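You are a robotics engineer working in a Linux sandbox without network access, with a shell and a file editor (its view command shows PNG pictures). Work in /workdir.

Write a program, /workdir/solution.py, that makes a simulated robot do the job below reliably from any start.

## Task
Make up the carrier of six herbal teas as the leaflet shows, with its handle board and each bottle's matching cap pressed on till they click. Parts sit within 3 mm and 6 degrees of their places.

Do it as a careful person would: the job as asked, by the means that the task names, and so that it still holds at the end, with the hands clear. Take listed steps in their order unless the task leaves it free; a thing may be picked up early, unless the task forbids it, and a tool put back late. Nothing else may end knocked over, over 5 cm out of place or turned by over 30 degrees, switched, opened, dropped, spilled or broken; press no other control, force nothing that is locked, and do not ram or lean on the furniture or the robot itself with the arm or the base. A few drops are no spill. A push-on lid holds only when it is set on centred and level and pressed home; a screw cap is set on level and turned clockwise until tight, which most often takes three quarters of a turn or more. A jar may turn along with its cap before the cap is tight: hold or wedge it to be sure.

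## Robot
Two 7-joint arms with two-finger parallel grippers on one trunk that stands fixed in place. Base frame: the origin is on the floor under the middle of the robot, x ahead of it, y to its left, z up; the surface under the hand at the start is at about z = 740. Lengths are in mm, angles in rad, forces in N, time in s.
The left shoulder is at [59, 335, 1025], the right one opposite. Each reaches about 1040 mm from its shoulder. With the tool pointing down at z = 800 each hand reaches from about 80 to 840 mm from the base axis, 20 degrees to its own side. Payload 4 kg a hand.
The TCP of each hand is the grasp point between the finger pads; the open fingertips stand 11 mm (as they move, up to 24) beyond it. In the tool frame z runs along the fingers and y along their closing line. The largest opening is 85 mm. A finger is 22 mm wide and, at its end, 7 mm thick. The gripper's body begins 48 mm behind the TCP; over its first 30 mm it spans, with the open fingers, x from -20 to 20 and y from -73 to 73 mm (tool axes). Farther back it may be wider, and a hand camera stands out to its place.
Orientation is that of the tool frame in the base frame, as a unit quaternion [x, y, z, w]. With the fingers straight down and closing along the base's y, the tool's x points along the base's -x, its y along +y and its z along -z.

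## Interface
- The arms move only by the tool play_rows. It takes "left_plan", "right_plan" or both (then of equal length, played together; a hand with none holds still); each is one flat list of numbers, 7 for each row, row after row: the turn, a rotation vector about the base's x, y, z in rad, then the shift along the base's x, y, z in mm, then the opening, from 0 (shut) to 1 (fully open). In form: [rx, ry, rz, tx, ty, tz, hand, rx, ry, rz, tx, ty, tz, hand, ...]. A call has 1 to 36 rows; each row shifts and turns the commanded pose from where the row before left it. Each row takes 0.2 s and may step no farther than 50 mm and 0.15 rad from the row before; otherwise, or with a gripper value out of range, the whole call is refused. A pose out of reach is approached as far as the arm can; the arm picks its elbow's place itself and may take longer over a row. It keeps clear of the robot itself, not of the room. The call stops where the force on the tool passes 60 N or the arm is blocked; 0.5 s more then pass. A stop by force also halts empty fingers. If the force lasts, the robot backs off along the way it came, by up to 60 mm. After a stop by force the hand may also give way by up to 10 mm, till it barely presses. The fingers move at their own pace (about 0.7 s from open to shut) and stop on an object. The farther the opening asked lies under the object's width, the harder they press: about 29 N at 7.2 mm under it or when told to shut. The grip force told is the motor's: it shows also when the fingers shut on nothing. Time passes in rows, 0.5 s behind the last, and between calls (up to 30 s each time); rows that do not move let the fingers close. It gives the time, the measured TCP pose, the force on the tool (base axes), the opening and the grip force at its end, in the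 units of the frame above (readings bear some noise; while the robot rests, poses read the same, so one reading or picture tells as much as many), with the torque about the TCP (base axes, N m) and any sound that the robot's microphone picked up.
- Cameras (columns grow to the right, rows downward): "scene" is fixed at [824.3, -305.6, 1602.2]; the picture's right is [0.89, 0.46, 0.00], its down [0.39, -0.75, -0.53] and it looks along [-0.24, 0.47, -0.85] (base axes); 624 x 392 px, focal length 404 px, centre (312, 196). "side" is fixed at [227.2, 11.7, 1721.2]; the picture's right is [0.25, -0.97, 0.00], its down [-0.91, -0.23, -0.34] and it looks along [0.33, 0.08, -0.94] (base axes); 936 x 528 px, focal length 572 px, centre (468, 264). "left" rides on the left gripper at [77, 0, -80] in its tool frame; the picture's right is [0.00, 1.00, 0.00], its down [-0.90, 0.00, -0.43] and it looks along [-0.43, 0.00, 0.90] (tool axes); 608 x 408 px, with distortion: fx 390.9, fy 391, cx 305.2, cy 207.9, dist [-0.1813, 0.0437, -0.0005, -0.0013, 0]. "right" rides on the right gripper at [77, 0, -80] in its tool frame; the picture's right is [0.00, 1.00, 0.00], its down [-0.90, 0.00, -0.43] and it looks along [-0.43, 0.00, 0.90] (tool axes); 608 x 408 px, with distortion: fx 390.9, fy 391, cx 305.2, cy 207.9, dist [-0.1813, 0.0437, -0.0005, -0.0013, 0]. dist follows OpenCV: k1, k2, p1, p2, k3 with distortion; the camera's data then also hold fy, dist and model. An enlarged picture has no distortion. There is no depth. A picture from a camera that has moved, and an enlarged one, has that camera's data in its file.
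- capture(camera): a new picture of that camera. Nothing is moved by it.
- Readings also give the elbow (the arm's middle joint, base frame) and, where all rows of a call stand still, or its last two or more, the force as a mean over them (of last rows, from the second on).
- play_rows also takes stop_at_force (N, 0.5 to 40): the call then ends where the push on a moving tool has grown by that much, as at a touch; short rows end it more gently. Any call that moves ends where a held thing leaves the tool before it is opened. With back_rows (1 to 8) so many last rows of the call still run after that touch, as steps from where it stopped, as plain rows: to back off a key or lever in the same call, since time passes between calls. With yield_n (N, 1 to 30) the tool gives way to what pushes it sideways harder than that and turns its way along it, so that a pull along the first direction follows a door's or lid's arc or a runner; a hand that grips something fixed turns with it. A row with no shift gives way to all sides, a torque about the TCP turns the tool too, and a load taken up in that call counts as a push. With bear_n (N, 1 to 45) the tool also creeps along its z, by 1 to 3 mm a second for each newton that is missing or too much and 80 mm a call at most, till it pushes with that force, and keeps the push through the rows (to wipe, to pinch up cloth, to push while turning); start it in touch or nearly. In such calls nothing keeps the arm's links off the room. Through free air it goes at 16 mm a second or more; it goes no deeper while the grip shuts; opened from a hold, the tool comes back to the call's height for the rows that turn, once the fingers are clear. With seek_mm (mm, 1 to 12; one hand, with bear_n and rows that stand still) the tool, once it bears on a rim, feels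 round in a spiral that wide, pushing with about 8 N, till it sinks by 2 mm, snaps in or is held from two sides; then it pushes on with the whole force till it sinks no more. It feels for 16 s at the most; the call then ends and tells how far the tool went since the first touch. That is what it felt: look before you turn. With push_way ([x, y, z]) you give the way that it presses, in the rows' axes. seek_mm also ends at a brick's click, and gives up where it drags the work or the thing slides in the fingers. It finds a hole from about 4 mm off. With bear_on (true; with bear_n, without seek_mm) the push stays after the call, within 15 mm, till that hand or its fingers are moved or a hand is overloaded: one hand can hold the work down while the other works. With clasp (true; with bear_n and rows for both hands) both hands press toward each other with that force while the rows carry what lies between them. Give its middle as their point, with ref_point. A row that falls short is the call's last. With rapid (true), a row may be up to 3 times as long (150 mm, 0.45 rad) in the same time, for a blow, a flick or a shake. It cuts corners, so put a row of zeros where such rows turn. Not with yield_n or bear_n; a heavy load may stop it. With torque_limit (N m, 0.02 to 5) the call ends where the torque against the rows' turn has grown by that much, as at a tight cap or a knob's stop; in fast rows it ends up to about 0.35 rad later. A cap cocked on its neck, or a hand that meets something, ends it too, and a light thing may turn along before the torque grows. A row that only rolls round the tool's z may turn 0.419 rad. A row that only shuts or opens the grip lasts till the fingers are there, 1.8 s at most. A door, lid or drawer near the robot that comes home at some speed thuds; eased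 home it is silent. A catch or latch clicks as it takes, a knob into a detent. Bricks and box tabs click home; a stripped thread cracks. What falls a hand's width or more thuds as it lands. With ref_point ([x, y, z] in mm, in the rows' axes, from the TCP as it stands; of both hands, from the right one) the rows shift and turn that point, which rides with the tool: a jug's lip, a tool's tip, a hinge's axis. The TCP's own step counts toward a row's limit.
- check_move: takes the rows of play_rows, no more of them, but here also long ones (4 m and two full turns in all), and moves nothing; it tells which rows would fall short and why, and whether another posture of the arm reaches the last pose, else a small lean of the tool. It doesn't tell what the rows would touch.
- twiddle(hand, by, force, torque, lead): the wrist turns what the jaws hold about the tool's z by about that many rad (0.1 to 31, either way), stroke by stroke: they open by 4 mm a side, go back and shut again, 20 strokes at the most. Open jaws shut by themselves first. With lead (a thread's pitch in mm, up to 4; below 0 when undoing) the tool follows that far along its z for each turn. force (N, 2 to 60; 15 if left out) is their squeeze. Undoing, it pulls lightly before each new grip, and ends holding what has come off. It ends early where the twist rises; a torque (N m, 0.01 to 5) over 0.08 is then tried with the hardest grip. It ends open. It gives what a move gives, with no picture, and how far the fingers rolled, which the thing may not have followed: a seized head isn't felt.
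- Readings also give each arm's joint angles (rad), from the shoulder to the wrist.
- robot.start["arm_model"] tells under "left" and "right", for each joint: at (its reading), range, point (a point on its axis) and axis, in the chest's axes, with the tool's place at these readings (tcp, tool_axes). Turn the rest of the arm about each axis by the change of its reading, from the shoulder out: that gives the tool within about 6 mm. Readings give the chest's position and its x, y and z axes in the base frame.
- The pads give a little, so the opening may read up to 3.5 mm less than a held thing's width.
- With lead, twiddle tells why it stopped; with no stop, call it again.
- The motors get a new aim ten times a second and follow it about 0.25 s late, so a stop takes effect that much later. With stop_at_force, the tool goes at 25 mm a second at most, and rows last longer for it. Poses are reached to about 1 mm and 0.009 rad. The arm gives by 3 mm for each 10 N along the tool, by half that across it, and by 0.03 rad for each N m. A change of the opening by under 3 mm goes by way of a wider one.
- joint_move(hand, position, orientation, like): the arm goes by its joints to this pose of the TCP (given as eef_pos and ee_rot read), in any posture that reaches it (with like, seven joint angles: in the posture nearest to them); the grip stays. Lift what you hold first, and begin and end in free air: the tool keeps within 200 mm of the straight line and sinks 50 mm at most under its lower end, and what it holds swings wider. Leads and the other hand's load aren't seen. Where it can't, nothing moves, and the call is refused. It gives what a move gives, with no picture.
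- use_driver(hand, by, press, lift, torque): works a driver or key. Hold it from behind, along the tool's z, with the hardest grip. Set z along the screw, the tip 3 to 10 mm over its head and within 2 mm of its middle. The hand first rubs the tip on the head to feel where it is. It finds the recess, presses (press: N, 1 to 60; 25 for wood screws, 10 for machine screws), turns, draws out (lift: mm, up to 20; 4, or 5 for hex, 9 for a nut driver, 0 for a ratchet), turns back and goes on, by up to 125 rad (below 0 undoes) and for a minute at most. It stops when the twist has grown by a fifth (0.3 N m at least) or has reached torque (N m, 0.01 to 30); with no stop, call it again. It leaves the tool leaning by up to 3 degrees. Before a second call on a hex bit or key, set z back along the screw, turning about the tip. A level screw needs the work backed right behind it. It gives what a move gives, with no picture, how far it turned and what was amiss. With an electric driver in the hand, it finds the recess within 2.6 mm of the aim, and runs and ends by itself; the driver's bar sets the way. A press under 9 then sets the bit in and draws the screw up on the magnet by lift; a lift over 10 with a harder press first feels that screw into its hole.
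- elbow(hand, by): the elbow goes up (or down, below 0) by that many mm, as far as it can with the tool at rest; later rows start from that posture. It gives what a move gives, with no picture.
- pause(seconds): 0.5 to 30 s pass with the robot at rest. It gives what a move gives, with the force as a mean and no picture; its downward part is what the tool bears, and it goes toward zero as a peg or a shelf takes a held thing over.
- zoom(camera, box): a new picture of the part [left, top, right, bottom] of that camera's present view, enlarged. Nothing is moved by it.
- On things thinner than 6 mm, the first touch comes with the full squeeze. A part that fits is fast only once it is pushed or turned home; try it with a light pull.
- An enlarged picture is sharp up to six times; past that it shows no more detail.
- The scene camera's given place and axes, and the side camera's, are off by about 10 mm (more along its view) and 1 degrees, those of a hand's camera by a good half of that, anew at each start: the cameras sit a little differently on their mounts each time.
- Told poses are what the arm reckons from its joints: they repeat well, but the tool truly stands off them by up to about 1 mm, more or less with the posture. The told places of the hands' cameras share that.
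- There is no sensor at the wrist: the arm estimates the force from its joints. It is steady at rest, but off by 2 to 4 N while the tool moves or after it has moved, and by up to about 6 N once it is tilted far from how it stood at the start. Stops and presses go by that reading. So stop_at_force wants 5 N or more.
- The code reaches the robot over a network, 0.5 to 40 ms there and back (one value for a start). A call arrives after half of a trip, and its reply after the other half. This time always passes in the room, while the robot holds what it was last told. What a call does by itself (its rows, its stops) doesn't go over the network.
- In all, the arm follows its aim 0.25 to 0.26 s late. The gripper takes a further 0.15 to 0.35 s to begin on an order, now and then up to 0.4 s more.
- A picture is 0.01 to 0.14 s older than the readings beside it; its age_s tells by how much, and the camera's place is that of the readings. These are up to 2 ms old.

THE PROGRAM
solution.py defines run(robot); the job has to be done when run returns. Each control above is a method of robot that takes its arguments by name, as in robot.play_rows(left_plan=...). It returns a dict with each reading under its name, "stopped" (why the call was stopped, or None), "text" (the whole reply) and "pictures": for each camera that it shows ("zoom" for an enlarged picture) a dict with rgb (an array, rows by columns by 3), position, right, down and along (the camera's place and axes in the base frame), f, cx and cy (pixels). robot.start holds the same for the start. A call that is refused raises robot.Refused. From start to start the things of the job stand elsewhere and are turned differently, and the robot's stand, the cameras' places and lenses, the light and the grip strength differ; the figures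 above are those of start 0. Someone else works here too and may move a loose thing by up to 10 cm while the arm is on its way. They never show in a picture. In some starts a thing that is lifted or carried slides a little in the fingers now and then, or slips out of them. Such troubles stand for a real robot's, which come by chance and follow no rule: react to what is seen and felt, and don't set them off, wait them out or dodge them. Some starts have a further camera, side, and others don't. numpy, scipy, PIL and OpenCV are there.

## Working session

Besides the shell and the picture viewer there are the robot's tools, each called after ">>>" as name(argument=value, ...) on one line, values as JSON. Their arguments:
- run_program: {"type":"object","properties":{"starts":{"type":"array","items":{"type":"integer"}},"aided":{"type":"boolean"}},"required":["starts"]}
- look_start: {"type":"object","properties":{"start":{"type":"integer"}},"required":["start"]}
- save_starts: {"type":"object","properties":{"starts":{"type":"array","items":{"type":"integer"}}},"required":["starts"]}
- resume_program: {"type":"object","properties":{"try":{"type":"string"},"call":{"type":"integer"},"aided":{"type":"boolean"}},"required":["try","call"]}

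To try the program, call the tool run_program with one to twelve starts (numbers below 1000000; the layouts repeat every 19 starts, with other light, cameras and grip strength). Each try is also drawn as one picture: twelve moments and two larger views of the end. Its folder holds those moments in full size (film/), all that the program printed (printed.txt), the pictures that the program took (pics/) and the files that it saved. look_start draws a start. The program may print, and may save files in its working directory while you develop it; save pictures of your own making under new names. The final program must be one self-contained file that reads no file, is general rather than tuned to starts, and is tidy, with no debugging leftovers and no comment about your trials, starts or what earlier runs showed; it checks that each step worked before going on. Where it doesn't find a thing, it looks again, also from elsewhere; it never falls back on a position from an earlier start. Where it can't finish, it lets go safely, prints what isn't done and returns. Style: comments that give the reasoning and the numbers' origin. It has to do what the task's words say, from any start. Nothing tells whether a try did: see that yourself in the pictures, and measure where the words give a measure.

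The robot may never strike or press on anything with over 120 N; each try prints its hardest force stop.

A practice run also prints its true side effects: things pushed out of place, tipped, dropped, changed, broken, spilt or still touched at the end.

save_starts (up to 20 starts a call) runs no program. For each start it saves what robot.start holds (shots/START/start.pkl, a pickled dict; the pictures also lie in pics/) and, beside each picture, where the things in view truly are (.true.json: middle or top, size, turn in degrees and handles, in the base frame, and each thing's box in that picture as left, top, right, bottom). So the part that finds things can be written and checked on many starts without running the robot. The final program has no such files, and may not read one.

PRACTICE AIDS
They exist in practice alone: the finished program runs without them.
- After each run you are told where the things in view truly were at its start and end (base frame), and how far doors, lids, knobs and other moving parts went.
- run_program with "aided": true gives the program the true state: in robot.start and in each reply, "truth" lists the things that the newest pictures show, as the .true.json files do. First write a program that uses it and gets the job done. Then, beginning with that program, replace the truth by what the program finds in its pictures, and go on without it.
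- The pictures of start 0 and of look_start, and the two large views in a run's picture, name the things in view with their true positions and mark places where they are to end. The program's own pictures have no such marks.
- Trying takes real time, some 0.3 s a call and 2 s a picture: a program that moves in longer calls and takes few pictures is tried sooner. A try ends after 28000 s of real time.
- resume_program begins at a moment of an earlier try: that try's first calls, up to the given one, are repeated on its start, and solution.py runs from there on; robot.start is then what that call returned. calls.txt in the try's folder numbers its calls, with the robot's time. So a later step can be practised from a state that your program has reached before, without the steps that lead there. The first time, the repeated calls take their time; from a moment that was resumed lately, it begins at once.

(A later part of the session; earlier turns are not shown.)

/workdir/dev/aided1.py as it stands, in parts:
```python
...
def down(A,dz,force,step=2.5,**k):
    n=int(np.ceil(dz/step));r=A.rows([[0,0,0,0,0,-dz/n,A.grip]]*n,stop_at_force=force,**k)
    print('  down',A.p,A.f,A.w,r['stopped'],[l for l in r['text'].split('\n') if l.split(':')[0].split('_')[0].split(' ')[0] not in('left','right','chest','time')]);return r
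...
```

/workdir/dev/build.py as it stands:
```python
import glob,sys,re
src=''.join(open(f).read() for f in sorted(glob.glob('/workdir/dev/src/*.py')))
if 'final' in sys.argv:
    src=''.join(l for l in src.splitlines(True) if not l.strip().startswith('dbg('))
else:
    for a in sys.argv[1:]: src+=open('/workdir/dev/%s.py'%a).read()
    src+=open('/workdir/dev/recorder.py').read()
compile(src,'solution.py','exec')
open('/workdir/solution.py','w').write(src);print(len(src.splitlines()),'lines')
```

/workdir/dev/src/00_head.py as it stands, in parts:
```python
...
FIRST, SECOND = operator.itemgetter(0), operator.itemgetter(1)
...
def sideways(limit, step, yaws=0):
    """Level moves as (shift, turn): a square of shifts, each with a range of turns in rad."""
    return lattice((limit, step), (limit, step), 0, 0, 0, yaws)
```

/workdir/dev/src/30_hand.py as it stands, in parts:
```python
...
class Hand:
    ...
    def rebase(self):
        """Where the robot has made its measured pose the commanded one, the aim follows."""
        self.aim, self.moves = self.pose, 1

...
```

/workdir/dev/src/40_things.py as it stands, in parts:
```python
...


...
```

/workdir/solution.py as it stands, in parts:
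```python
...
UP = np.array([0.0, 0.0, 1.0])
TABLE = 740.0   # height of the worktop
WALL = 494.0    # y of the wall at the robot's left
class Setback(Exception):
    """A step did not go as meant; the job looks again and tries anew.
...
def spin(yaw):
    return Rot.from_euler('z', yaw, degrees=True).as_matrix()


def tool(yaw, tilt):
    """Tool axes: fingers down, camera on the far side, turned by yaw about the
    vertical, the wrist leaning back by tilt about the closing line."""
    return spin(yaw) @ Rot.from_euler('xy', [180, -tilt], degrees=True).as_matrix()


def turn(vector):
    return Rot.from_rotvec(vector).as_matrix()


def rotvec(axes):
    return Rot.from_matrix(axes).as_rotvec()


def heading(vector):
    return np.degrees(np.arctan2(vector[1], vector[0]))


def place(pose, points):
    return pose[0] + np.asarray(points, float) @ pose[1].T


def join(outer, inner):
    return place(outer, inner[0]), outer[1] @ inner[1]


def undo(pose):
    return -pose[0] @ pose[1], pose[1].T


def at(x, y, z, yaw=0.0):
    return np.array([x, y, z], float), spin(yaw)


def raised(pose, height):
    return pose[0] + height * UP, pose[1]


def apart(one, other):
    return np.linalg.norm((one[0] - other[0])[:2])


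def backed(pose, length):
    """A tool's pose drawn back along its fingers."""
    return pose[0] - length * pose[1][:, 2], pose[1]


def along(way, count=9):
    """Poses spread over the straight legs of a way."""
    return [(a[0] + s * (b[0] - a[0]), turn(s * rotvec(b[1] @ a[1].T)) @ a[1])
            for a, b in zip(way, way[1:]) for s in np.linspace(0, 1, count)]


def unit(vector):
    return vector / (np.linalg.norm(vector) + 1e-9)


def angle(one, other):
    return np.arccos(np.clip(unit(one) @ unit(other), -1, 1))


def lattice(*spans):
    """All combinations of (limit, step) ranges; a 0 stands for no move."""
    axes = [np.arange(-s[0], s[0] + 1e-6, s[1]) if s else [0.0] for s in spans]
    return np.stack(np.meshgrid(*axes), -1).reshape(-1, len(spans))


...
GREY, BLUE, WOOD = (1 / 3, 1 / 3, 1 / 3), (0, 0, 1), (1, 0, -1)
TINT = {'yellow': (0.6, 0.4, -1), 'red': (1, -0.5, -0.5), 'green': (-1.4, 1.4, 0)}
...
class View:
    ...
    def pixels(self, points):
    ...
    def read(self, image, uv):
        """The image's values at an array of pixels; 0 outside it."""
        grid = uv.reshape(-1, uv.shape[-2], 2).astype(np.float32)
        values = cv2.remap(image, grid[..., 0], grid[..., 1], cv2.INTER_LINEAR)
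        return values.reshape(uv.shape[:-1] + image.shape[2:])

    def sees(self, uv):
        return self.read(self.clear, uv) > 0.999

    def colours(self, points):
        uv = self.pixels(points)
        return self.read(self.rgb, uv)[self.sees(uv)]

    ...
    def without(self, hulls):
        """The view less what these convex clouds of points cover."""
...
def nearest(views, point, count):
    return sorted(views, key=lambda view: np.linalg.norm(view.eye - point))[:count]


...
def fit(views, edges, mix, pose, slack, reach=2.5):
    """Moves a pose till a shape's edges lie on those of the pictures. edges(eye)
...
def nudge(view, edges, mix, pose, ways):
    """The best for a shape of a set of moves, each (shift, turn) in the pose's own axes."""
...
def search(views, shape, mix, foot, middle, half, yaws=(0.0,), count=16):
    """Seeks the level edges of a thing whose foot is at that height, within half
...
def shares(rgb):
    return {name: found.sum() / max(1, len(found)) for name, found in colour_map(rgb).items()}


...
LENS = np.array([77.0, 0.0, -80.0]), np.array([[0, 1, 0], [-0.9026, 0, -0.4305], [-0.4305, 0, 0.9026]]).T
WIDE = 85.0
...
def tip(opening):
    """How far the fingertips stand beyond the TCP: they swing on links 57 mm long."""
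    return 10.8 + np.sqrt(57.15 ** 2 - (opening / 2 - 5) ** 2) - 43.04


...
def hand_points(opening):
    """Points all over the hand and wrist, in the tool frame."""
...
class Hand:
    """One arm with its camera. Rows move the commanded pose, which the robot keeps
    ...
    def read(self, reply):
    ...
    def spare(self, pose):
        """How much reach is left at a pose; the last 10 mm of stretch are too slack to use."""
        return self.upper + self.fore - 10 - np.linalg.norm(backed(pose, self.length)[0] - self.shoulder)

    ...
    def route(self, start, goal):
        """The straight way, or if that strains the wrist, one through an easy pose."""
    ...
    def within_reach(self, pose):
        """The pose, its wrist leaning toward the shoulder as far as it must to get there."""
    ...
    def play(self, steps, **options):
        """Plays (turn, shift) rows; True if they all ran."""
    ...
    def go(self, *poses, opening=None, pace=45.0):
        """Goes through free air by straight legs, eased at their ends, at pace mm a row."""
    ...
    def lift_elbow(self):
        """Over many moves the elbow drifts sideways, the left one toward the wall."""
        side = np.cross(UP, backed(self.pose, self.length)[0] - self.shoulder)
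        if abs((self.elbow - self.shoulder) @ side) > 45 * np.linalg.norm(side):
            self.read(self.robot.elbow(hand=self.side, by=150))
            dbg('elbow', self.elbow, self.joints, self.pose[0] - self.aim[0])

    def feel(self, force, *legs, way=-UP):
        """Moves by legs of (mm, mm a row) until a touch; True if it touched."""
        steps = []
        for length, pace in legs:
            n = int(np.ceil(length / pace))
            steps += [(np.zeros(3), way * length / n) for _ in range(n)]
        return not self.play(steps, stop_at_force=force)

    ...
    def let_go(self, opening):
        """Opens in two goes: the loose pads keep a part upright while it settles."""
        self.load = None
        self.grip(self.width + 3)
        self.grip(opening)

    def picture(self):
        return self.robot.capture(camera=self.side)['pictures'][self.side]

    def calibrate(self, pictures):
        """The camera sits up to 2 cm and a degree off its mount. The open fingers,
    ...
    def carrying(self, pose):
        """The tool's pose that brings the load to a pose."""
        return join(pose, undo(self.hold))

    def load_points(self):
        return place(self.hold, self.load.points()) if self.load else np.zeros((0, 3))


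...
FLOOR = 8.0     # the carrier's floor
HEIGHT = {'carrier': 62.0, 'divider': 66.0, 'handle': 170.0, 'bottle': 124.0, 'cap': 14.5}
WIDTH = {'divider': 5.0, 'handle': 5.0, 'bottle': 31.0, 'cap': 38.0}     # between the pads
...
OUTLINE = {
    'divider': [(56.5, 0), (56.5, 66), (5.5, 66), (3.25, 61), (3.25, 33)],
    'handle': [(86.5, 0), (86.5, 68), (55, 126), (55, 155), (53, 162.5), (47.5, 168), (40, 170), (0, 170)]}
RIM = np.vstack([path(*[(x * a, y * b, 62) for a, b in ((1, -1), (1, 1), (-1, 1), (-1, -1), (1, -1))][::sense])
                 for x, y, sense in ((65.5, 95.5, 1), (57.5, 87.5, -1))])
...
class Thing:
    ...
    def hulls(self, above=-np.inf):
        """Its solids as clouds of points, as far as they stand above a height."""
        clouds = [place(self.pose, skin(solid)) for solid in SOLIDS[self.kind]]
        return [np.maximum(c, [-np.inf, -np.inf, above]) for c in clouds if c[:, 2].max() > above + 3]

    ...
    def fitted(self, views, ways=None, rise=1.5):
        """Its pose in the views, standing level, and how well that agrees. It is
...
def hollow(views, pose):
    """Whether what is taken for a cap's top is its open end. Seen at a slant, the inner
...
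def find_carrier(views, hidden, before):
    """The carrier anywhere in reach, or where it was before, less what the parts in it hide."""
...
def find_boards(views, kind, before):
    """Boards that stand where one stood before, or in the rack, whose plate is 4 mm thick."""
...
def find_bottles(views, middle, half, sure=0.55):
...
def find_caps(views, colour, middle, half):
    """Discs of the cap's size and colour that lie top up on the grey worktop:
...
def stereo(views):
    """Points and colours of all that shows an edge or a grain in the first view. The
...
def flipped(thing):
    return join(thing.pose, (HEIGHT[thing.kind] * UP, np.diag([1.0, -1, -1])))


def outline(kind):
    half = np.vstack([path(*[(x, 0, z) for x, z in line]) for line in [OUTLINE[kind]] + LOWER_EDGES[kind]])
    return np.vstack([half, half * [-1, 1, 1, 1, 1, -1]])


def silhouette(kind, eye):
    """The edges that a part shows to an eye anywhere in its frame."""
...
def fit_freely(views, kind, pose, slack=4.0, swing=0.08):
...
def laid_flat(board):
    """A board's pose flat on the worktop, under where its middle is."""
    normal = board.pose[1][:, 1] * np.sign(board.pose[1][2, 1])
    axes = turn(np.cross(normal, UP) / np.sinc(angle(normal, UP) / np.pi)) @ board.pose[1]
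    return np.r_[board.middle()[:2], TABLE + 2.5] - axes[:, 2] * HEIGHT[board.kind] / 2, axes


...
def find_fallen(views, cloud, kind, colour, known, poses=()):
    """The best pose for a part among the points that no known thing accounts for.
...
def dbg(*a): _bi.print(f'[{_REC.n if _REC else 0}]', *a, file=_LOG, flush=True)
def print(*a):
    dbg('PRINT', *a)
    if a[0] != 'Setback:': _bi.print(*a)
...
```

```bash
                rows = outline(self.kind)
                points = rows[:, :3] + 5 * np.cross(rows[:, 3:], (0, 1, 0))
            elif self.kind == 'cap':
                points = rings((r, 14.5) for r in (3, 7, 11, 15))
            else:
                points = bottle_paint(place(undo(self.pose), view.eye))
            if len(points):
                found.append(view.colours(place(self.pose, points)))
        return shares(np.vstack(found) if found else [])


def over_rim(things):
    """What of these things stands well over the carrier's rim, and so may hide it."""
    return [hull for t in things for hull in t.hulls(TABLE + HEIGHT['carrier'] + 13)]


def tea(tint):
    """A bottle's colour. The green ones' tea is nearly black: only their labels have it."""
    return max(TINT, key=lambda colour: tint[colour] + (0.25 if colour == 'green' else 0))


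def hollow(views, pose):
    """Whether what is taken for a cap's top is its open end. Seen at a slant, the inner
    wall then shows on the far side, under half as bright as the rest; a top is even."""
    rim, ratios = ring(1, 0)[:, :3], []
    for view in views:
        eye = place(undo(pose), view.eye) - (0, 0, 14.5)
        slant, far = np.hypot(*eye[:2]) / max(eye[2], 1e-3), rim[rim @ unit(eye * (1, 1, 0)) < -0.8]
        if 0.25 < slant < 1.1:
            wall, floor = (view.colours(place(pose, far * r + (0, 0, 14.5))) for r in (16 - 5 * slant, -9))
            if len(wall) == len(floor) == len(far):
                ratios.append(np.median(wall.sum(1)) / (np.median(floor.sum(1)) + 1))
    return bool(ratios) and np.median(ratios) < 0.66


def slotted(views, pose, colour):
    """Whether what is taken for a cap is the other job's plug of like size. That has slots,
    a quarter darker and duller than the rest; a gleam on a cap changes only one of the two."""
    top, ratios = place(pose, rings((r, 14.5) for r in (3, 6, 9, 12))), []
    for view in views:
        rgb, from_above = view.colours(top), angle(view.eye - top[0], pose[1][:, 2]) < 0.9
        if from_above and len(rgb) == len(top) and shares(rgb)[colour] > 0.8:
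            ratios.append(max(np.percentile(v, 3) / np.median(v) for v in (rgb.sum(1), rgb @ TINT[colour])))
    return bool(ratios) and np.median(ratios) < 0.86


def slot_lead(views, pose):
    """How much more a divider's upper half shows the slot than its lower half, as a
    logarithm: above 0 if the pose has it the right way up, below 0 if not."""
    leads, z = [], np.r_[44:63:2, 4:23:2]
    for view in views:
        left, middle, right = (view.colours(place(pose, np.outer(z, UP) + (x, 0, 0))) for x in (-9, 0, 9))
        facing = abs(unit(place(undo(pose), view.eye) - 33 * UP)[1]) > 0.2
        if facing and len(left) == len(middle) == len(right) == len(z):
            unlike = np.minimum(np.abs(middle - left).sum(1), np.abs(middle - right).sum(1))
            upper, lower = np.median(unlike.reshape(2, -1), 1) + 2      # the grain is 2 grey levels
            leads.append(np.log(upper / lower))
    return np.mean(leads) if leads else 1.0


# A part in plain view agrees with its edges to 0.7 or more; clutter agrees by chance to
# about 0.3. The limits from here on lie between, lower where a part may be half hidden.

def find_carrier(views, hidden, before):
    """The carrier anywhere in reach, or where it was before, less what the parts in it hide."""
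    peaks = search(views, RIM, WOOD, TABLE, (620, 120), (230, 250), np.arange(-60, 61, 1.5), 2)
    fits = [Thing('carrier', pose).fitted(views) for pose, _ in peaks]
    if before:
        fits.append(before.fitted([view.without(hidden) for view in views]))
    dbg('carrier?', [(pose[0], round(agree, 2)) for pose, agree in fits])
    pose = max([(None, 0.55)] + fits, key=SECOND)[0]
    return pose and Thing('carrier', pose)


def find_boards(views, kind, before):
    """Boards that stand where one stood before, or in the rack, whose plate is 4 mm thick."""
    peaks = search(views, board_top(kind), WOOD, TABLE + 4, (720, -80), 150, np.arange(-45, 46, 2.0), 4)
    found, boards = [], []
    for poses, sure in ((before, 0.43), ([pose for pose, score in peaks if score > 0.5], 0.52)):
        fits = [Thing(kind, pose).fitted(views, lattice((9, 1), 0, 0, 0, 0, 0)) for pose in poses]
        found += [(pose, agree) for pose, agree in fits
                  if agree > sure and (kind == 'handle' or slot_lead(views, pose) > 0.2)]
    dbg(kind + '?', [(pose[0], round(agree, 2)) for pose, agree in found])
    for pose, _ in sorted(found, key=SECOND, reverse=True):
        if all(norm(board.pose[0] - pose[0]) > 30 for board in boards):
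            boards.append(Thing(kind, pose))
    return boards


def find_bottles(views, middle, half, sure=0.55):
    """Bottles that stand on the worktop, by their mouths; a ring with only grey under it is none."""
    found = []
    for pose, _ in search(views, MOUTH, BLUE, TABLE, middle, half, count=int(np.max(half) / 12) + 1):
        bottle = Thing('bottle', pose)
        bottle.pose, agree = bottle.fitted(views)
        tint = bottle.tint(views)
        if agree > sure and tint['grey'] < 0.85:
            bottle.colour = tea(tint)
            found.append((bottle, agree))
    return [bottle for bottle, _ in sorted(found, key=SECOND, reverse=True)]


def find_caps(views, colour, middle, half):
    """Discs of the cap's size and colour that lie top up on the grey worktop:
    the leaflet's printed caps have brown round them."""
    found = []
    for pose, _ in search(views, CAP_TOP, TINT[colour], TABLE, middle, half, count=8):
        cap = Thing('cap', pose, colour)
        near = sorted((v for v in views if v.sees(v.pixels(place(pose, CAP_TOP[:, :3]))).mean() > 0.7),
                      key=lambda v: -cap.tint([v])[colour])[:2]
        if not near:
            continue
        cap.pose, agree = cap.fitted(near)
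        around = shares(near[0].colours(place(cap.pose, ring(28, 7)[:, :3])))['grey']
        if (agree > 0.6 and cap.tint(near[:1])[colour] > 0.8 and around > 0.35
                and not hollow(views, cap.pose) and not slotted(views, cap.pose, colour)):
            found.append(cap)
    return found
E
cat > src/45_fallen.py <<'E'


# ---------------------------------------------------------------- parts that have fallen

# The round parts' profiles (radius, z), and the corners at which a ring shows.
PROFILE = {
    'bottle': ([(0, 0), (23.5, 0), (25.3, 4), (25.3, 21), (25.3, 76), (25.3, 84), (23, 93), (18.5, 101.5),
                (15.7, 105), (15.7, 113), (15.5, 124), (13, 124), (13, 123)], (1, 3, 4, 7, 10, 11)),
    'cap': ([(17, 1), (17, 0), (19, 0), (19, 14.5), (0, 14.5)], (1, 2, 3))}


def rays_of(view):
    """Each pixel's ray in the base frame, so long that it drops by 1 mm."""
    lens = view.lens
    v, u = np.mgrid[:view.rgb.shape[0], :view.rgb.shape[1]].astype(np.float32)
    matrix = np.array([[lens['f'], 0, lens['cx']], [0, lens.get('fy', lens['f']), lens['cy']], [0, 0, 1]])
    flat = cv2.undistortPointsIter(np.stack([u, v], -1).reshape(-1, 1, 2), matrix,
                                   np.array(lens.get('dist', np.zeros(5)), float),
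                                   None, None, (cv2.TERM_CRITERIA_COUNT, 20, 0))
    rays = np.concatenate([flat.reshape(*u.shape, 2), np.ones_like(u)[..., None]], -1) @ view.axes.T
    return (rays / np.maximum(-rays[..., 2:], 0.05)).astype(np.float32)


def stereo(views):
    """Points of all that shows an edge in the first view. The other four were taken a few cm
    to each side of it, and are laid on it for one height after another, up to the handle's."""
    first = views[0]
    rays, size = rays_of(first), first.clear.shape
    # Gleams and the hand's shadow move with the camera, so only fine detail is compared.
    detail = [view.rgb - cv2.GaussianBlur(view.rgb, (0, 0), 2.5) for view in views]
    drops = 1 / np.linspace(1 / (first.eye[2] - TABLE + 15), 1 / (first.eye[2] - TABLE - 185), 90)
    costs = np.zeros((len(drops), *size), np.float32)
    for k, drop in enumerate(drops):
        # One point for the middle of each 4 x 4 pixels is enough: the map between views is smooth.
        plane = first.eye + drop * rays[2::4, 2::4] - 0.5 * drop * (rays[2::4, 2::4] - rays[1::4, 1::4])
        each = []
        for view, image in zip(views[1:], detail[1:]):
            uv = cv2.resize(view.pixels(plane).astype(np.float32), size[::-1])
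            unlike = cv2.transform(cv2.absdiff(view.read(image, uv), detail[0]), np.ones((1, 3), np.float32))
            each.append(cv2.blur(np.where(view.sees(uv), np.minimum(unlike, 30), 30), (5, 5)))
        # Of two opposite views, one may have the point hidden.
        costs[k] = np.minimum(each[0], each[2]) + np.minimum(each[1], each[3])
    best = np.clip(costs.argmin(0), 1, len(drops) - 2)
    a, b, c = (np.take_along_axis(costs, (best + k)[None], 0)[0] for k in (-1, 0, 1))
    # A height counts if no other comes within a third of it, and if its neighbours count too.
    rival = np.where(np.abs(np.arange(len(drops))[:, None, None] - best) > 4, costs, np.inf).min(0)
    good = (rival > 1.35 * b + 1.0) & (b <= np.minimum(a, c)) & (first.clear > 0)
    good &= cv2.blur(good.astype(np.float32), (5, 5)) > 0.5
    # An edge lends its height to the pixels beside it: only its crest is kept.
    good &= cv2.Canny(first.rgb.astype(np.uint8), 8, 16, L2gradient=True) > 0
    step = best + 0.5 * (a - c) / np.maximum(a - 2 * b + c, 1e-3)
    points = (first.eye + rays * np.interp(step, np.arange(len(drops)), drops)[..., None])[good]
    return points[cKDTree(points).query(points, 5)[0][:, -1] < 4]


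def flipped(thing):
    return join(thing.pose, (HEIGHT[thing.kind] * UP, np.diag([1.0, -1, -1])))


def silhouette(kind, eye):
    """The edges that a part shows to an eye anywhere in its frame."""
    if kind in OUTLINE:
        rows = outline(kind)
        narrow = ((eye - rows[:, :3]) * np.cross(rows[:, 3:], (0, -1, 0))).sum(1) > 0
        rows[:, 1] = np.where(narrow, -2.5, 2.5) * np.sign(eye[1])
        return rows
    corners, ringed = PROFILE[kind]
    corners, rows = np.array([(r, 0, z) for r, z in corners], float), []
    far, toward = np.hypot(*eye[:2]) + 1e-6, np.arctan2(eye[1], eye[0])
    for r, _, z, dr, _, dz in path(*corners):
        grazing = (r + dr * (eye[2] - z) / dz) / far if dz > 0.5 else 2
        for a in toward + np.array([1, -1]) * np.arccos(grazing) if abs(grazing) < 0.9 else ():
            rows.append([r * np.cos(a), r * np.sin(a), z, dr * np.cos(a), dr * np.sin(a), dz])
    for k in ringed:
        circle = ring(corners[k, 0], corners[k, 2])
        out, up = circle[:, :2] @ eye[:2] / corners[k, 0] - corners[k, 0], eye[2] - corners[k, 2]
        facing = [dz * out - dr * up > 0.1 * np.hypot(dr, dz) * norm(eye)
                  for dr, _, dz in np.diff(corners[k - 1:k + 2], axis=0)]
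        rows += list(circle[facing[0] | facing[1]])
    return np.array(rows)


def features(kind):
    """Where on a part the stereo finds points: a board's outline, a cap's rims, all over a bottle."""
    if kind in OUTLINE:
        return outline(kind)[:, :3]
    if kind == 'cap':
        return rings(((19, 14.5), (19, 0), (17, 0)))
    return rings(path(*[(r, 0, z) for r, z in PROFILE[kind][0][1:]], step=2)[:, [0, 2]])


def triangles(points, count, size, rng):
    """Chance triples of points no farther apart than size: their sides, middles and axes."""
    a, b, c = points[rng.integers(len(points), size=(3, 12 * count))]
    sides = norm([b - a, c - b, a - c], axis=2).T
    normal = np.cross(b - a, c - a)
    keep = np.nonzero((sides.max(1) < size) & (norm(normal, axis=1) > 0.02 * size ** 2))[0][:count]
    x, z = ((v / norm(v, axis=1, keepdims=True)) for v in ((b - a)[keep], normal[keep]))
    return sides[keep], (a + b + c)[keep] / 3, np.stack([x, np.cross(z, x), z], -1)


def guesses(kind, cloud, count=10):
    """Poses in which a part passes through most points of a cloud. Triangles of the cloud are
    laid on like triangles of the part; the best of these are drawn onto their nearest points."""
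    rng, model = np.random.default_rng(0), features(kind)
    cloud = cloud[np.unique(np.round(cloud / 3), axis=0, return_index=True)[1]]
    size = np.ptp(model, axis=0).max()
    if len(cloud) < 20:
        return []
    there, here = triangles(cloud, 20000, size, rng), triangles(model, 200000, size, rng)
    if not len(there[0]):
        return []
    like = cKDTree(here[0]).query(there[0], 4)[1].ravel()
    axes = np.repeat(there[2], 4, 0) @ here[2][like].transpose(0, 2, 1)
    places = np.repeat(there[1], 4, 0) - np.einsum('kij,kj->ki', axes, here[1][like])
    lowest = places[:, 2] + (axes[:, 2] @ model[::len(model) // 40].T).min(1)
    places, axes = places[lowest > TABLE - 8], axes[lowest > TABLE - 8]
    # A table of the part's nearest point for each 2 mm cell round it.
    corner = model.min(0) - 12
    ticks = [np.arange(a, b + 12, 2.0) for a, b in zip(corner, model.max(0))]
    table = model[cKDTree(model).query(np.stack(np.meshgrid(*ticks, indexing='ij'), -1))[1]].astype(np.float32)

    def match(points, places, axes, blur):
        local = (points[None] - places[:, None]).astype(np.float32) @ axes.astype(np.float32)
        index = np.clip(((local - corner) / 2).round().astype(int), 0, np.array(table.shape[:3]) - 1)
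        near = table[index[..., 0], index[..., 1], index[..., 2]]
        return near, np.exp(-0.5 * ((local - near) ** 2).sum(2) / blur ** 2)

    some = cloud[rng.permutation(len(cloud))[:250]]
    score = np.hstack([match(some, places[k:k + 2000], axes[k:k + 2000], 3.5)[1].sum(1)
                       for k in range(0, len(places) + 1, 2000)])
    best = np.argsort(-score)[:300]
    places, axes = places[best], axes[best]
    for blur in np.linspace(5, 2, 16):      # down to the stereo's scatter
        near, weight = match(cloud, places, axes, blur)
        share = weight[..., None] / (weight.sum(1)[:, None, None] + 1e-9)
        mine, theirs = (share * near).sum(1), (share * cloud).sum(1)
        pairs = (share * (cloud - theirs[:, None])).transpose(0, 2, 1) @ (near - mine[:, None])
        u, _, v = np.linalg.svd(pairs)
        u[..., 2] *= np.sign(np.linalg.det(u @ v))[:, None]
        axes = u @ v
        places = theirs - np.einsum('kij,kj->ki', axes, mine)
    found = []
    for k in np.argsort(-weight.sum(1)):
        if all(norm(places[k] - p) + 60 * norm(axes[k, :, 2] - a[:, 2]) > 12 for p, a in found):
            found.append((places[k], axes[k]))
    return found[:count]


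def fit_freely(views, kind, pose, slack=4.0, swing=0.08):
    """Fits a part that may lie any way; a round one has no turn about its own axis."""
    middle = at(0, 0, HEIGHT[kind] / 2)

    def edges(eye):
        return silhouette(kind, eye + middle[0]) - np.r_[middle[0], 0, 0, 0]

    turns = swing, swing, swing * (kind in OUTLINE)
    pose, agree = fit(views, edges, None, join(pose, middle), (slack, slack, slack, *turns), 3.5)
    return join(pose, undo(middle)), agree


def laid_flat(board):
    """A board's pose flat on the worktop, under where its middle is."""
    normal = board.pose[1][:, 1] * np.sign(board.pose[1][2, 1])
    axes = turn(np.cross(normal, UP) / np.sinc(angle(normal, UP) / np.pi)) @ board.pose[1]
    return np.r_[board.middle()[:2], TABLE + 2.5] - axes[:, 2] * HEIGHT[board.kind] / 2, axes


def judge(views, thing, known):
    """Fits a part in any pose, less what known things in front of it hide; the first of these
    is the carrier. Gives how well its edges agree, or 0 if it is not of the right colour,
    passes through something or is a known part."""
    level = thing.middle()[2] + 6
    hidden = [hull for t in known if apart(t.pose, thing.pose) < 300 for hull in t.hulls(level)]
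    views = [view.without(hidden) for view in views]
    thing.pose, agree = fit_freely(views, thing.kind, thing.pose)
    if thing.kind == 'cap' and thing.pose[1][2, 2] < 0:     # its edges fit either way up
        thing.pose = flipped(thing)
    if thing.kind == 'divider' and slot_lead(views, thing.pose) < 0:
        dbg('FLIPPED', thing.middle(), agree)
        thing.pose, agree = fit_freely(views, thing.kind, flipped(thing))
    x, _, z = thing.middle()
    if thing.kind in OUTLINE and z < TABLE + 4.5 and abs(thing.pose[1][2, 1]) > 0.985:
        thing.pose = laid_flat(thing)
    if x > 790 and z > TABLE + 28:      # a picture on the leaflet, which stands behind the work
        return 0
    tint = thing.tint(views)
    fitting = tint[thing.colour or 'wood'] > 0.6
    if thing.kind == 'cap' and hollow(views, thing.pose):
        thing.pose = flipped(thing)
    elif thing.kind == 'cap':
        fitting &= not slotted(views, thing.pose, thing.colour)
    elif thing.kind == 'bottle':        # in a cell of the carrier its label is hidden
        in_cell = known[0].gaps(thing.pose[0]) < 4
        fitting = tea(tint) == thing.colour and (tint[thing.colour] > 0.12 or in_cell)
    points = place(thing.pose, features(thing.kind))
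    free = points[:, 2].min() > TABLE - 8 and all((t.gaps(points) < -1.5).mean() < 0.1 for t in known)
    new = all(t.kind != thing.kind or norm(t.middle() - thing.middle()) > 8 for t in known)
    return agree * fitting * free * new


def find_fallen(views, cloud, kind, colour, known, poses=()):
    """The best pose for a part among the points that no known thing accounts for, and how
    well it agrees. Past x = 820 stands the leaflet, and no hand reaches anything there."""
    points = cloud[(cloud[:, 2] > TABLE + 2) & (cloud[:, 0] < 820)]
    points = points[np.min([t.gaps(points) for t in known], 0) > 2.5]
    if kind != 'bottle':        # only points beside the part's colour, in two views out of three
        votes = np.zeros(len(points))
        for view in views:
            painted = colour_map(view.rgb.reshape(-1, 3))[colour or 'wood'].reshape(view.clear.shape)
            uv = view.pixels(points[None])
            beside = view.read(cv2.dilate(painted.astype(np.float32), np.ones((7, 7))), uv) > 0.5
            votes += (view.sees(uv) * np.where(beside, 1, -2))[0]
        points = points[votes > 0]
    # A part that still stands shows little but its top, so that is sought too.
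    peaks = []
    if kind in OUTLINE:
        high = points[np.abs(points[:, 2] - TABLE - HEIGHT[kind] - 5) < 12]
        for top in high[:: 1 + len(high) // 3]:
            peaks += search(views, board_top(kind), WOOD, top[2] - HEIGHT[kind], top, 60,
                            np.arange(-90, 90, 3.0), 1)
    elif kind == 'bottle':
        peaks = search(views, MOUTH, BLUE, TABLE + FLOOR, known[0].pose[0], 100, count=6)
    else:
        peaks = search(views, CAP_TOP, TINT[colour], TABLE, views[0].eye, 170, count=4)
    things = [Thing(kind, pose, colour) for pose in [*poses, *guesses(kind, points), *map(FIRST, peaks)]]
    return max([(thing, judge(views, thing, known)) for thing in things] + [(None, 0)], key=SECOND)
E
```

```text
(no output)
```

```bash
cd /workdir/dev && cat > src/50_bench.py <<'E'


# ---------------------------------------------------------------- the bench

# The leaflet's steps: kind, colour and seat in the carrier, whose red dot is at +y.
# Cells lie 60 mm apart; a cap that is home has its foot 113.5 mm over its bottle's.
CAPPED = 113.5
CELLS = [(colour, x, y) for colour, y in (('yellow', 60), ('red', 0), ('green', -60)) for x in (30, -30)]
STEPS = ([('divider', None, (0, y, FLOOR, 0)) for y in (30, -30)] + [('handle', None, (0, 0, FLOOR, 90))]
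         + [('bottle', colour, (x, y, FLOOR, 0)) for colour, x, y in CELLS]
         + [('cap', colour, (x, y, FLOOR + CAPPED, 0)) for colour, x, y in CELLS])
# Openings on the way to a part and on letting go: what the neighbours leave room for.
OPENING = {'divider': (24, 22), 'handle': (25, 25), 'bottle': (52, 46), 'cap': (56, 50)}
# Tilts of the grip: the boards stand so far off that only a leaning wrist reaches them.
TILTS = {'divider': (25, 30, 35, 20), 'handle': (40, 43, 46, 49),
         'bottle': range(6, 36, 3), 'cap': range(6, 36, 3)}
TOP = TABLE + FLOOR + HEIGHT['handle']      # nothing stands taller
# Views that cover the arms' reach: the left camera's x and y at z = 1150, and the
# tool's tilt. At a tilt of 25 the camera looks straight down.
SURVEY = [(590, 310, 12), (700, 310, 25), (700, 80, 25), (700, -100, 25), (590, -60, 12), (570, 130, 15)]
ELSEWHERE = [(520, 230, 0), (640, 390, 18), (750, 200, 32), (730, -20, 32), (640, -150, 15), (520, -80, 0)]

# What a grip costs, the tool's pose in the part's frame, and the part's poses here and at its goal.
Plan = collections.namedtuple('Plan', 'cost grip here there', defaults=[None] * 3)


def grip_on(kind, tilt, shift):
    """The tool's pose in a part's frame as it grips it, shifted along the part's x."""
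    lean, axes = np.radians(tilt), tool(0, tilt)
    if kind in OUTLINE:     # a point 12 mm up the pads, 9 mm under the top edge
        up, height = 12, HEIGHT[kind] - 9
    elif kind == 'bottle':  # flat on the neck, the pads' corners just over the collar at 112
        up, height = 4, 117 + 8 * np.tan(lean)
    else:                   # the pads' corners 3 mm over the cap's foot
        up, height = 3, 6 + 11 * np.sin(lean)
    return np.array([shift, 0, height]) - axes[:, 2] * (tip(WIDTH[kind]) - up), axes


class Bench:
    """Knows where things are, and moves the hands among them."""

    def __init__(self, robot):
        self.robot = robot
        self.left, self.right = Hand(robot, 'left'), Hand(robot, 'right')
        self.carrier = self.rack = None
        self.dot = None     # 1 or -1: the carrier stands with its red dot to the left or right
        self.loose, self.fallen, self.placed = [], [], []
        self.unseen = []    # boards that may still stand where they did, behind one that has fallen
        self.views = []     # those of the last survey

    def other(self, hand):
        return self.right if hand is self.left else self.left

    def user(self, kind):
        """The hand that puts in parts of a kind. The handle lies across the
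        carrier, so it is gripped from the right."""
        return self.right if kind == 'handle' else self.left

    def things(self):
        stands = [t for t in (self.carrier, self.rack) if t]
        return stands + self.loose + self.unseen + self.fallen + self.placed

    def move_carrier(self, pose):
        self.carrier.pose = pose
        for thing in self.placed:
            thing.pose = join(pose, thing.seat)

    def outside(self, thing):
        return (np.abs(place(undo(self.carrier.pose), thing.pose[0])[:2]) > (65.5, 95.5)).any()

    def goal(self, seat):
        x, y, z, yaw = seat
        return join(self.carrier.pose, at(x, self.dot * y, z, yaw))

    def clearance(self, points, but=None):
        gaps = [t.gaps(points).min() for t in self.things()
                if t is not but and norm(t.pose[0] - points[0]) < 450]
        return min(gaps + [WALL - 8 - points[:, 1].max()])

    def choose(self, hand, thing, goal):
        """The plan with most room round the hand, the least turn and the least lean. The
        hand must reach a little above both ends of the way, where the part moves straight."""
        board = thing.kind in OUTLINE
        taking, leaving = (hand_points(opening) for opening in OPENING[thing.kind])

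        def cheapest(pose, yaws, grip, rise, points):
            found = [(np.inf, pose)]
            for yaw in yaws:
                turned = pose[0], pose[1] @ spin(yaw)
                there, twist = join(turned, grip), abs(heading(turned[1][:, 0]))
                if twist < 115 and hand.spare(raised(there, rise)) > 0:
                    room = self.clearance(place(there, points), thing)
                    if room > 1:
                        strain = max(0, hand.strain(there) - 1)
                        found.append((30 / min(room, 20) + twist / 100 + 5 * strain, turned))
            return min(found, key=FIRST)

        best = Plan(np.inf)
        for tilt, shift in itertools.product(TILTS[thing.kind], (0,) if board else (0, 2, 4)):
            grip = grip_on(thing.kind, tilt, shift)
            cost = abs(tilt - 25) / 20 if board else tilt / 12 + shift / 3
            put = cheapest(goal, (0, 180) if board else (0, -8, 8), grip, 72, leaving)
            if cost + put[0] < best.cost:
                here = thing.pose if board else at(*thing.pose[0])
                take = cheapest(here, (0, 180) if board else range(-75, 76, 15), grip, 30, taking)
                best = min(best, Plan(cost + put[0] + take[0], grip, take[1], put[1]), key=FIRST)
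        return best

    def handy(self, thing):
        """Whether a standing part can be taken and put in its seat with some 4 mm of room."""
        seat = next(step[2] for step in STEPS[len(self.placed):] if step[:2] == (thing.kind, thing.colour))
        plan = self.choose(self.user(thing.kind), thing, self.goal(seat))
        return plan.cost < (9 if thing.kind in OUTLINE else 16)

    def travel(self, hand, goal=None, opening=None, above=False):
        """Up, across and down; with above, it stops over the goal. Anything may have been
        moved since it was seen, so the crossing is over the tallest thing there is. A board
        has only a short way to go, and is carried just over the caps or the carrier."""
        fingers, load = hand_points(round(hand.opening)), hand.load_points()

        def under(height, pose):
            return max(0.0, height - place(pose, np.vstack([fingers, load]))[:, 2].min())

        def free(pose):
            return (self.clearance(place(pose, load)) > 9 and self.clearance(place(pose, fingers)) > 1 and
                    all(t.gaps(place(pose, load)).min() > 30 for t in self.loose if t.kind == 'bottle'))

        board = goal and hand.load and hand.load.kind in OUTLINE and hand.first
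        for height in (TABLE + 32, TABLE + 92, TOP + 14) if board else (TOP + 14,):
            ends = [hand.within_reach(raised(p, under(height, p))) for p in (hand.aim, goal or hand.aim)]
            way = hand.route(*ends)
            dip = max(under(height - 8, pose) for pose in along(way))
            way = [hand.within_reach(raised(pose, dip)) for pose in way]
            if height > TOP or all(free(pose) for pose in along(way, 15)):
                break
        # The first 30 mm are straight up, before the wrist leans for reach.
        way.insert(0, hand.within_reach(raised(hand.aim, min(30, under(height, hand.aim)))))
        way += [goal] if goal and not above else []
        way = [b for a, b in zip([hand.aim] + way, way) if norm(a[0] - b[0]) + 100 * norm(a[1] - b[1]) > 0.5]
        hand.go(*way or [hand.aim], opening=opening, pace=30 if hand.load else 45)
        hand.lift_elbow()

    def park(self, hand):
        """Takes a hand to its rest, and there to its usual posture if the wrist has flipped.
        At rest the upper arm is upright, so that a turned shoulder would put the elbow out to
        the side: the elbow is set right on the way, where the arm is stretched farther."""
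        spot, axes = hand.rest
        if abs(hand.joints[0] - hand.posture[0]) > 0.8:
            self.travel(hand, (spot * (1.4, 0.7, 1) - 40 * UP, axes))
        self.travel(hand, hand.rest)
        if np.abs(np.subtract(hand.joints, hand.posture)).max() > 1.5:
            dbg('POSTURE', hand.joints, hand.posture)
            hand.read(self.robot.joint_move(hand=hand.side, position=spot.tolist(), like=hand.posture,
                                            orientation=Rot.from_matrix(axes).as_quat().tolist()))
            hand.rebase()

    def look_from(self, hand, x, y, z, tilt):
        camera = np.array([x, y, z], float), tool(0, tilt)
        self.travel(hand, hand.within_reach(join(camera, (-LENS[0], np.eye(3)))), WIDE)
        return hand.look()

    def unfold(self, hand):
        """At the start the last joint is near its stop. Half a turn, away from the stop,
        brings the camera to the far side; the pictures on the way true the camera."""
        pictures = [self.robot.start['pictures'][hand.side]]
        left = hand is self.left
        yaw = 90 if (hand.joints[6] > 0) != left else -90
        stops = ((150, yaw, 5), (320, 0, 5)) if left else ((-220, yaw, 5), (-380, 0, 15))
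        for y, *turned in stops:
            hand.go((np.array([480.0, y, 1030]), tool(*turned)), opening=WIDE)
            pictures.append(hand.picture())
        hand.posture = hand.joints
        for shift in (40, -80, 40):     # before another background, if the fingers don't stand out
            if hand.calibrate(pictures):
                break
            hand.go((hand.aim[0] + [shift, 0, 0], hand.aim[1]))
            pictures.append(hand.picture())
        return [hand.view(picture) for picture in pictures]

    def missing(self, wanted):
        """The sorts of part that the steps want and that aren't standing anywhere."""
        have, lacking = [(t.kind, t.colour) for t in self.loose], []
        for kind, colour, _ in wanted:
            if (kind, colour) in have:
                have.remove((kind, colour))
            else:
                lacking.append((kind, colour))
        return lacking

    def survey(self, wanted, views=()):
        """Finds the carrier and all parts that stand loose. If fewer are seen than
        the steps still to do want, it looks from elsewhere too."""
        self.views, before = list(views), [t for t in self.loose + self.unseen if t.kind in OUTLINE]
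        views, carrier = self.views, None
        for places in (SURVEY, ELSEWHERE):
            views += [self.look_from(self.left, x, y, 1150, tilt) for x, y, tilt in places]
            carrier = find_carrier(views, over_rim(self.placed), self.carrier) or carrier
            if not carrier:
                continue
            self.carrier = carrier
            self.move_carrier(carrier.pose)
            found = find_bottles(views, (600, 150), (300, 340))
            found += [cap for colour in TINT for cap in find_caps(views, colour, (600, 70), (300, 410))]
            for kind in sorted({step[0] for step in wanted} & set(OUTLINE)):
                found += find_boards(views, kind, [t.pose for t in before if t.kind == kind])
            self.loose = [t for t in found if self.outside(t)]
            self.unseen = [t for t in before if (t.kind, None) in self.missing(wanted)
                           and all(apart(t.pose, seen.pose) > 30 for seen in self.loose)]
            dividers = [t.pose for t in self.loose if t.kind == 'divider']
            if len(dividers) == 2 and not self.rack:        # its middle slot is the one on the right
                self.rack = Thing('rack', min(dividers, key=lambda pose: pose[0][1]))
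            dbg('survey', self.carrier.pose[0], heading(self.carrier.pose[1][:, 0]), [(str(t), t.pose[0].round().tolist()) for t in self.loose], 'missing', self.missing(wanted))
            if not self.missing(wanted):
                break
        if not carrier:
            raise Setback('the carrier was not found')

    def find_dot(self):
        """The red dot is on one long face, 80 mm from its middle and 37 up. If that spot
        of the near face is bare wood, the carrier stands the other way round."""
        spot = place(self.carrier.pose, [-65.5, 80, 37] + lattice(0, (3, 1.5), (3, 1.5)))
        hidden = [hull for t in self.loose if t.pose[0][0] < spot[0, 0] for hull in t.hulls()]
        views = list(self.views)
        for aside in (0, -90, 90, None):
            seen = [shares(view.without(hidden).colours(spot)) for view in views
                    if unit(spot[0] - view.eye) @ self.carrier.pose[1][:, 0] > 0.15]
            dbg('dot', ['%.2f/%.2f' % (s['red'], s['wood']) for s in seen])
            if any(s['red'] > 0.3 for s in seen):
                return 1
            if aside is not None:
                views.append(self.look_from(self.left, spot[0, 0] - 110, spot[0, 1] + aside, 1100, 18))
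        if any(s['wood'] > 0.9 for s in seen):
            return -1
        raise Setback("the carrier's red dot was not made out")
E
cat > src/60_rescue.py <<'E'


# ---------------------------------------------------------------- getting parts back

# Where the worktop is scanned for a lost part; each scan covers some 200 mm round its site.
SITES = [(730, -70), (650, 120), (560, -90), (680, -240), (690, 310), (500, 280), (470, 60), (500, -300)]
MEETING = np.array([460.0, -60, 1000])      # where a part changes hands, over the low caps
# The fingertips' pose in the part's frame, the point between the pads, the part's width there,
# how far past that point the pads' leading corner must get, how much deeper it may, and a cost.
Pinch = collections.namedtuple('Pinch', 'pose middle width least deeper cost')


def holds(kind):
    """Where a part can be held: the point between the pads, their closing line, the way in,
    the width, and how far past that point the pads must get and may get."""
    x, y, z = np.eye(3)
    turns = [spin(yaw) for yaw in range(0, 180, 15)]
    if kind in OUTLINE:
        rows = outline(kind)[::4]
        ways = [(row[:3] + 9 * way, y, way, 5, 9, 12) for row, way in zip(rows, np.cross(rows[:, 3:], y))
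                if Thing(kind, at(0, 0, 0)).gaps(row[None, :3] - 3 * way)[0] > 0]
        # Flat, a divider is held across its height and the handle by the bar over its hole.
        height, width, half = (33, 66, 44) if kind == 'divider' else (160.5, 19, 22)
        return ways + [(shift * x + height * z, z, way, width, 0.5, 11)
                       for shift in range(-half, half + 1, 11) for way in (y, -y)]
    if kind == 'bottle':
        ways = [(height * z, a @ y, side * a @ x, width, 9, 13) for a in turns for side in (1, -1)
                for height, width in ((25, 50.6), (45, 50.6), (58, 50.6), (72, 50.6), (119, 31))]
        return ways + [(118 * z, a @ y, -z, 31, 4, 5) for a in turns]
    ways = [(7.25 * z, a @ y, side * z, 38, 1, 5) for a in turns for side in (1, -1)]
    return ways + [(7.25 * z, z, side * a @ x, 14.5, -4, 2) for a in turns[::2] for side in (1, -1)]


@functools.lru_cache(maxsize=None)
def pinches(kind):
    """All ways to hold a part: each hold, with the fingers leaning about their closing line."""
    found = []
    for middle, line, way, width, least, most in holds(kind):
        for lean in np.radians([0, 12, -12, 24, -24, 36, -36, 46, -46] + [4, -4, 8, -8] * (least < 1)):
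            fingers = turn(lean * line) @ way
            tips = middle + fingers * (least - 11 * abs(np.sin(lean))) / np.cos(lean)
            # The farther the weight hangs from the pads, the sooner the part swings in them.
            cost = abs(lean) + norm(middle - 0.45 * HEIGHT[kind] * UP) / HEIGHT[kind]
            for closing in (line, -line):
                axes = np.column_stack([np.cross(closing, fingers), closing, fingers])
                found.append(Pinch((tips, axes), middle, width, least, most - least, cost))
    return found


def spread(pinch):
    """The opening on the way in."""
    return round(pinch.width + (14 if pinch.width == 5 else 10))


def closed(pinch):
    """The tool's pose in the part's frame once the fingers are shut."""
    return backed(pinch.pose, tip(pinch.width))


def reaching(pinch):
    """Points of the open hand at a pinch and on its way in."""
    points = hand_points(spread(pinch))
    return np.vstack([place(backed(pinch.pose, tip(spread(pinch)) + back), points) for back in (0, 15, 45)])


def upright(pinch):
    """Whether the part can be set on its foot from that pinch, the wrist leaning by 47 degrees at most."""
    return pinch.pose[1][2, 2] < -0.68 and abs(pinch.pose[1][2, 1]) < 0.1


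def bare(views, points):
    """Whether a third of the views that have these points of the worktop show it grey and
    without an edge; in the others something may stand before it."""
    votes = []
    for view in views:
        uv = view.pixels(points)
        if view.sees(uv).all():
            rise = max(np.abs(view.read(view.rgb, uv + d) - view.read(view.rgb, uv - d)).mean(1).max()
                       for d in 2 * np.eye(2))
            votes.append(rise < 22 and shares(view.read(view.rgb, uv))['grey'] > 0.97)
    return len(votes) and np.mean(votes) > 0.3


class Rescuer(Bench):
    """Finds a part that has fallen, however it lies, and stands it on the worktop again."""

    def __init__(self, robot):
        super().__init__(robot)
        self.lost = None    # where a part was last seen or felt
        self.vain = 0       # searches of the whole worktop that found nothing
        self.tried = []     # grips on fallen parts: the tool's pose, the part's middle
        self.refused = []   # places where the load could not be set down

    def scan(self, x, y):
        """A view from above a site, and the points of all that stands out in it."""
        hand, x = self.left if y > -110 else self.right, np.clip(x, 520, 720)
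        self.park(self.other(hand))
        views = [self.look_from(hand, x + dx, min(y, 360) + dy, 1110, 25 if x > 600 else 15)
                 for dx, dy in ((0, 0), (40, 0), (0, 40), (-40, 0), (0, -40))]
        return views[0], stereo(views)

    def seek(self, kind, colour):
        """Scans where a part was lost and then all over, each time from other places.
        Gives the part and the cloud of all else."""
        views, clouds = list(self.views), []
        known = [t for t in self.things() if t not in self.unseen]

        def look(site, poses=()):
            view, points = self.scan(*site)
            views.append(view)
            clouds.append(points)
            return find_fallen(nearest(views, view.eye, 6), points, kind, colour, known, poses)

        for site in ([] if self.lost is None else [self.lost[:2]]) + SITES:
            site = np.add(site, ((0, 0), (-35, 55), (35, -55))[self.vain % 3])
            thing, agree = look(site)
            dbg('seek', kind, site, '%.2f' % agree, thing.middle() if agree else '')
            if agree > 0.4 and norm(thing.middle()[:2] - site) > 70:
                thing, agree = look(thing.middle()[:2], [thing.pose])
            if agree > (0.42 if kind == 'bottle' else 0.52):        # glass shows its edges less well
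                dbg('FOUND', thing, '%.2f' % agree, thing.middle(), 'tilt %.0f' % np.degrees(angle(thing.pose[1][:, 2], UP)))
                cloud = np.vstack(clouds)
                cloud = cloud[cloud[:, 2] > TABLE + 7]
                return thing, cloud[np.min([t.gaps(cloud) for t in known + [thing]], 0) > 5]
        self.vain += 1
        raise Setback(f'no {Thing(kind, None, colour)} was found')

    def pick_ways(self, thing, cloud):
        """The pinches that a hand can get to, as (cost, hand, pinch), the best first."""
        tree, alone, ways = cKDTree(cloud), Thing(thing.kind, at(0, 0, 0)), []
        for pinch in pinches(thing.kind):
            pose = join(thing.pose, closed(pinch))
            tilt = angle(pose[1][:, 2], -UP)
            hands = [hand for hand in (self.left, self.right)
                     if tilt < 1.05 and hand.spare(raised(pose, 10)) > 0 and hand.strain(pose) < 1]
            points = reaching(pinch) if hands else None
            if not hands or alone.gaps(points).min() < 1:
                continue
            points = place(thing.pose, points)
            unknown = tree.query(points, distance_upper_bound=12)[0].min() - 1.5
            room, lowest = min(self.clearance(points, thing), unknown), points[:, 2].min()
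            if room > 0.3 and lowest > TABLE - 1.5:
                tried = sum(norm(pose[0] - p) + 40 * norm(pose[1] - a) < 25 for (p, a), _ in self.tried)
                cost = pinch.cost + tilt + 3 / min(room, 8) + 2 * tried + 1.5 * (not upright(pinch))
                if thing.kind == 'bottle':
                    # Held beside its middle, a full bottle swings down in the pads as it is lifted.
                    cost += (norm((place(thing.pose, pinch.middle) - thing.middle())[:2]) / 30) ** 2
                elif thing.kind in OUTLINE and lowest < TABLE + 5:
                    # Where the worktop stops the fingers, leaning pads hold a board by their corners only.
                    cost += 10 * tilt
                ways += [(cost + hand.strain(pose) + 10 / (10 + hand.spare(pose)), hand, pinch)
                         for hand in hands]
        return sorted(ways, key=FIRST)

    def meeting(self, giver, kind, given):
        """How the other hand can take over so that it can stand the part up: its pinch,
        and the part's pose in the air in which both wrists are most at ease."""
        taker, alone, ways = self.other(giver), Thing(kind, at(0, 0, 0)), []
        held = closed(given)
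        tree = cKDTree(np.vstack([place(held, hand_points(round(given.width))), reaching(given)]))
        for pinch in filter(upright, pinches(kind)):
            points = reaching(pinch)
            between = angle(held[1][:, 2], pinch.pose[1][:, 2])
            room = tree.query(points, distance_upper_bound=30)[0].min() if between > 1.2 else 0
            if room > (6 if kind == 'cap' else 9) and alone.gaps(points).min() > 1:
                ways.append((pinch.cost + 20 / min(room, 30), pinch))
        found = [(np.inf, None, None)]
        for (cost, pinch), yaw in itertools.product(sorted(ways, key=FIRST)[:12], (-30, 0, 30)):
            across = unit(pinch.pose[1][:, 2] - held[1][:, 2])      # toward the giver's wrist
            side = spin(yaw) @ [0, 1 if giver is self.left else -1, 0]
            level = Rot.align_vectors([side], [across])[0].as_matrix()
            for roll in np.radians(np.arange(0, 360, 20)):
                axes = turn(roll * side) @ level
                pose = MEETING - axes @ (held[0] + pinch.pose[0]) / 2, axes
                tools = join(pose, held), join(pose, closed(pinch))
                strain = max(giver.strain(tools[0]), taker.strain(tools[1]))
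                rising = max(t[1][2, 2] for t in tools)
                # An open bottle's mouth never points down.
                if strain < 1 and rising < 0.1 and (kind != 'bottle' or axes[2, 2] > -0.1):
                    found.append((cost + 2 * strain + rising, pinch, pose))
        return min(found, key=FIRST)[1:]

    def close_on(self, hand, thing, pinch):
        """From 45 mm before a pinch: looks, feels its way in as deep as it may, and grips."""
        giver = self.other(hand)
        view = hand.look()
        if giver.load is thing:
            view = view.without(giver.fingers(giver.pose))
        pose, agree = fit_freely([view], thing.kind, thing.pose, 2.0, 0.0)
        dbg('close_on', thing, pose[0] - thing.pose[0], '%.2f' % agree)
        if agree < 0.2:
            raise Setback(f'the {thing} has moved', thing.middle())
        thing.pose = pose if agree > 0.4 else thing.pose
        tips = join(thing.pose, pinch.pose)
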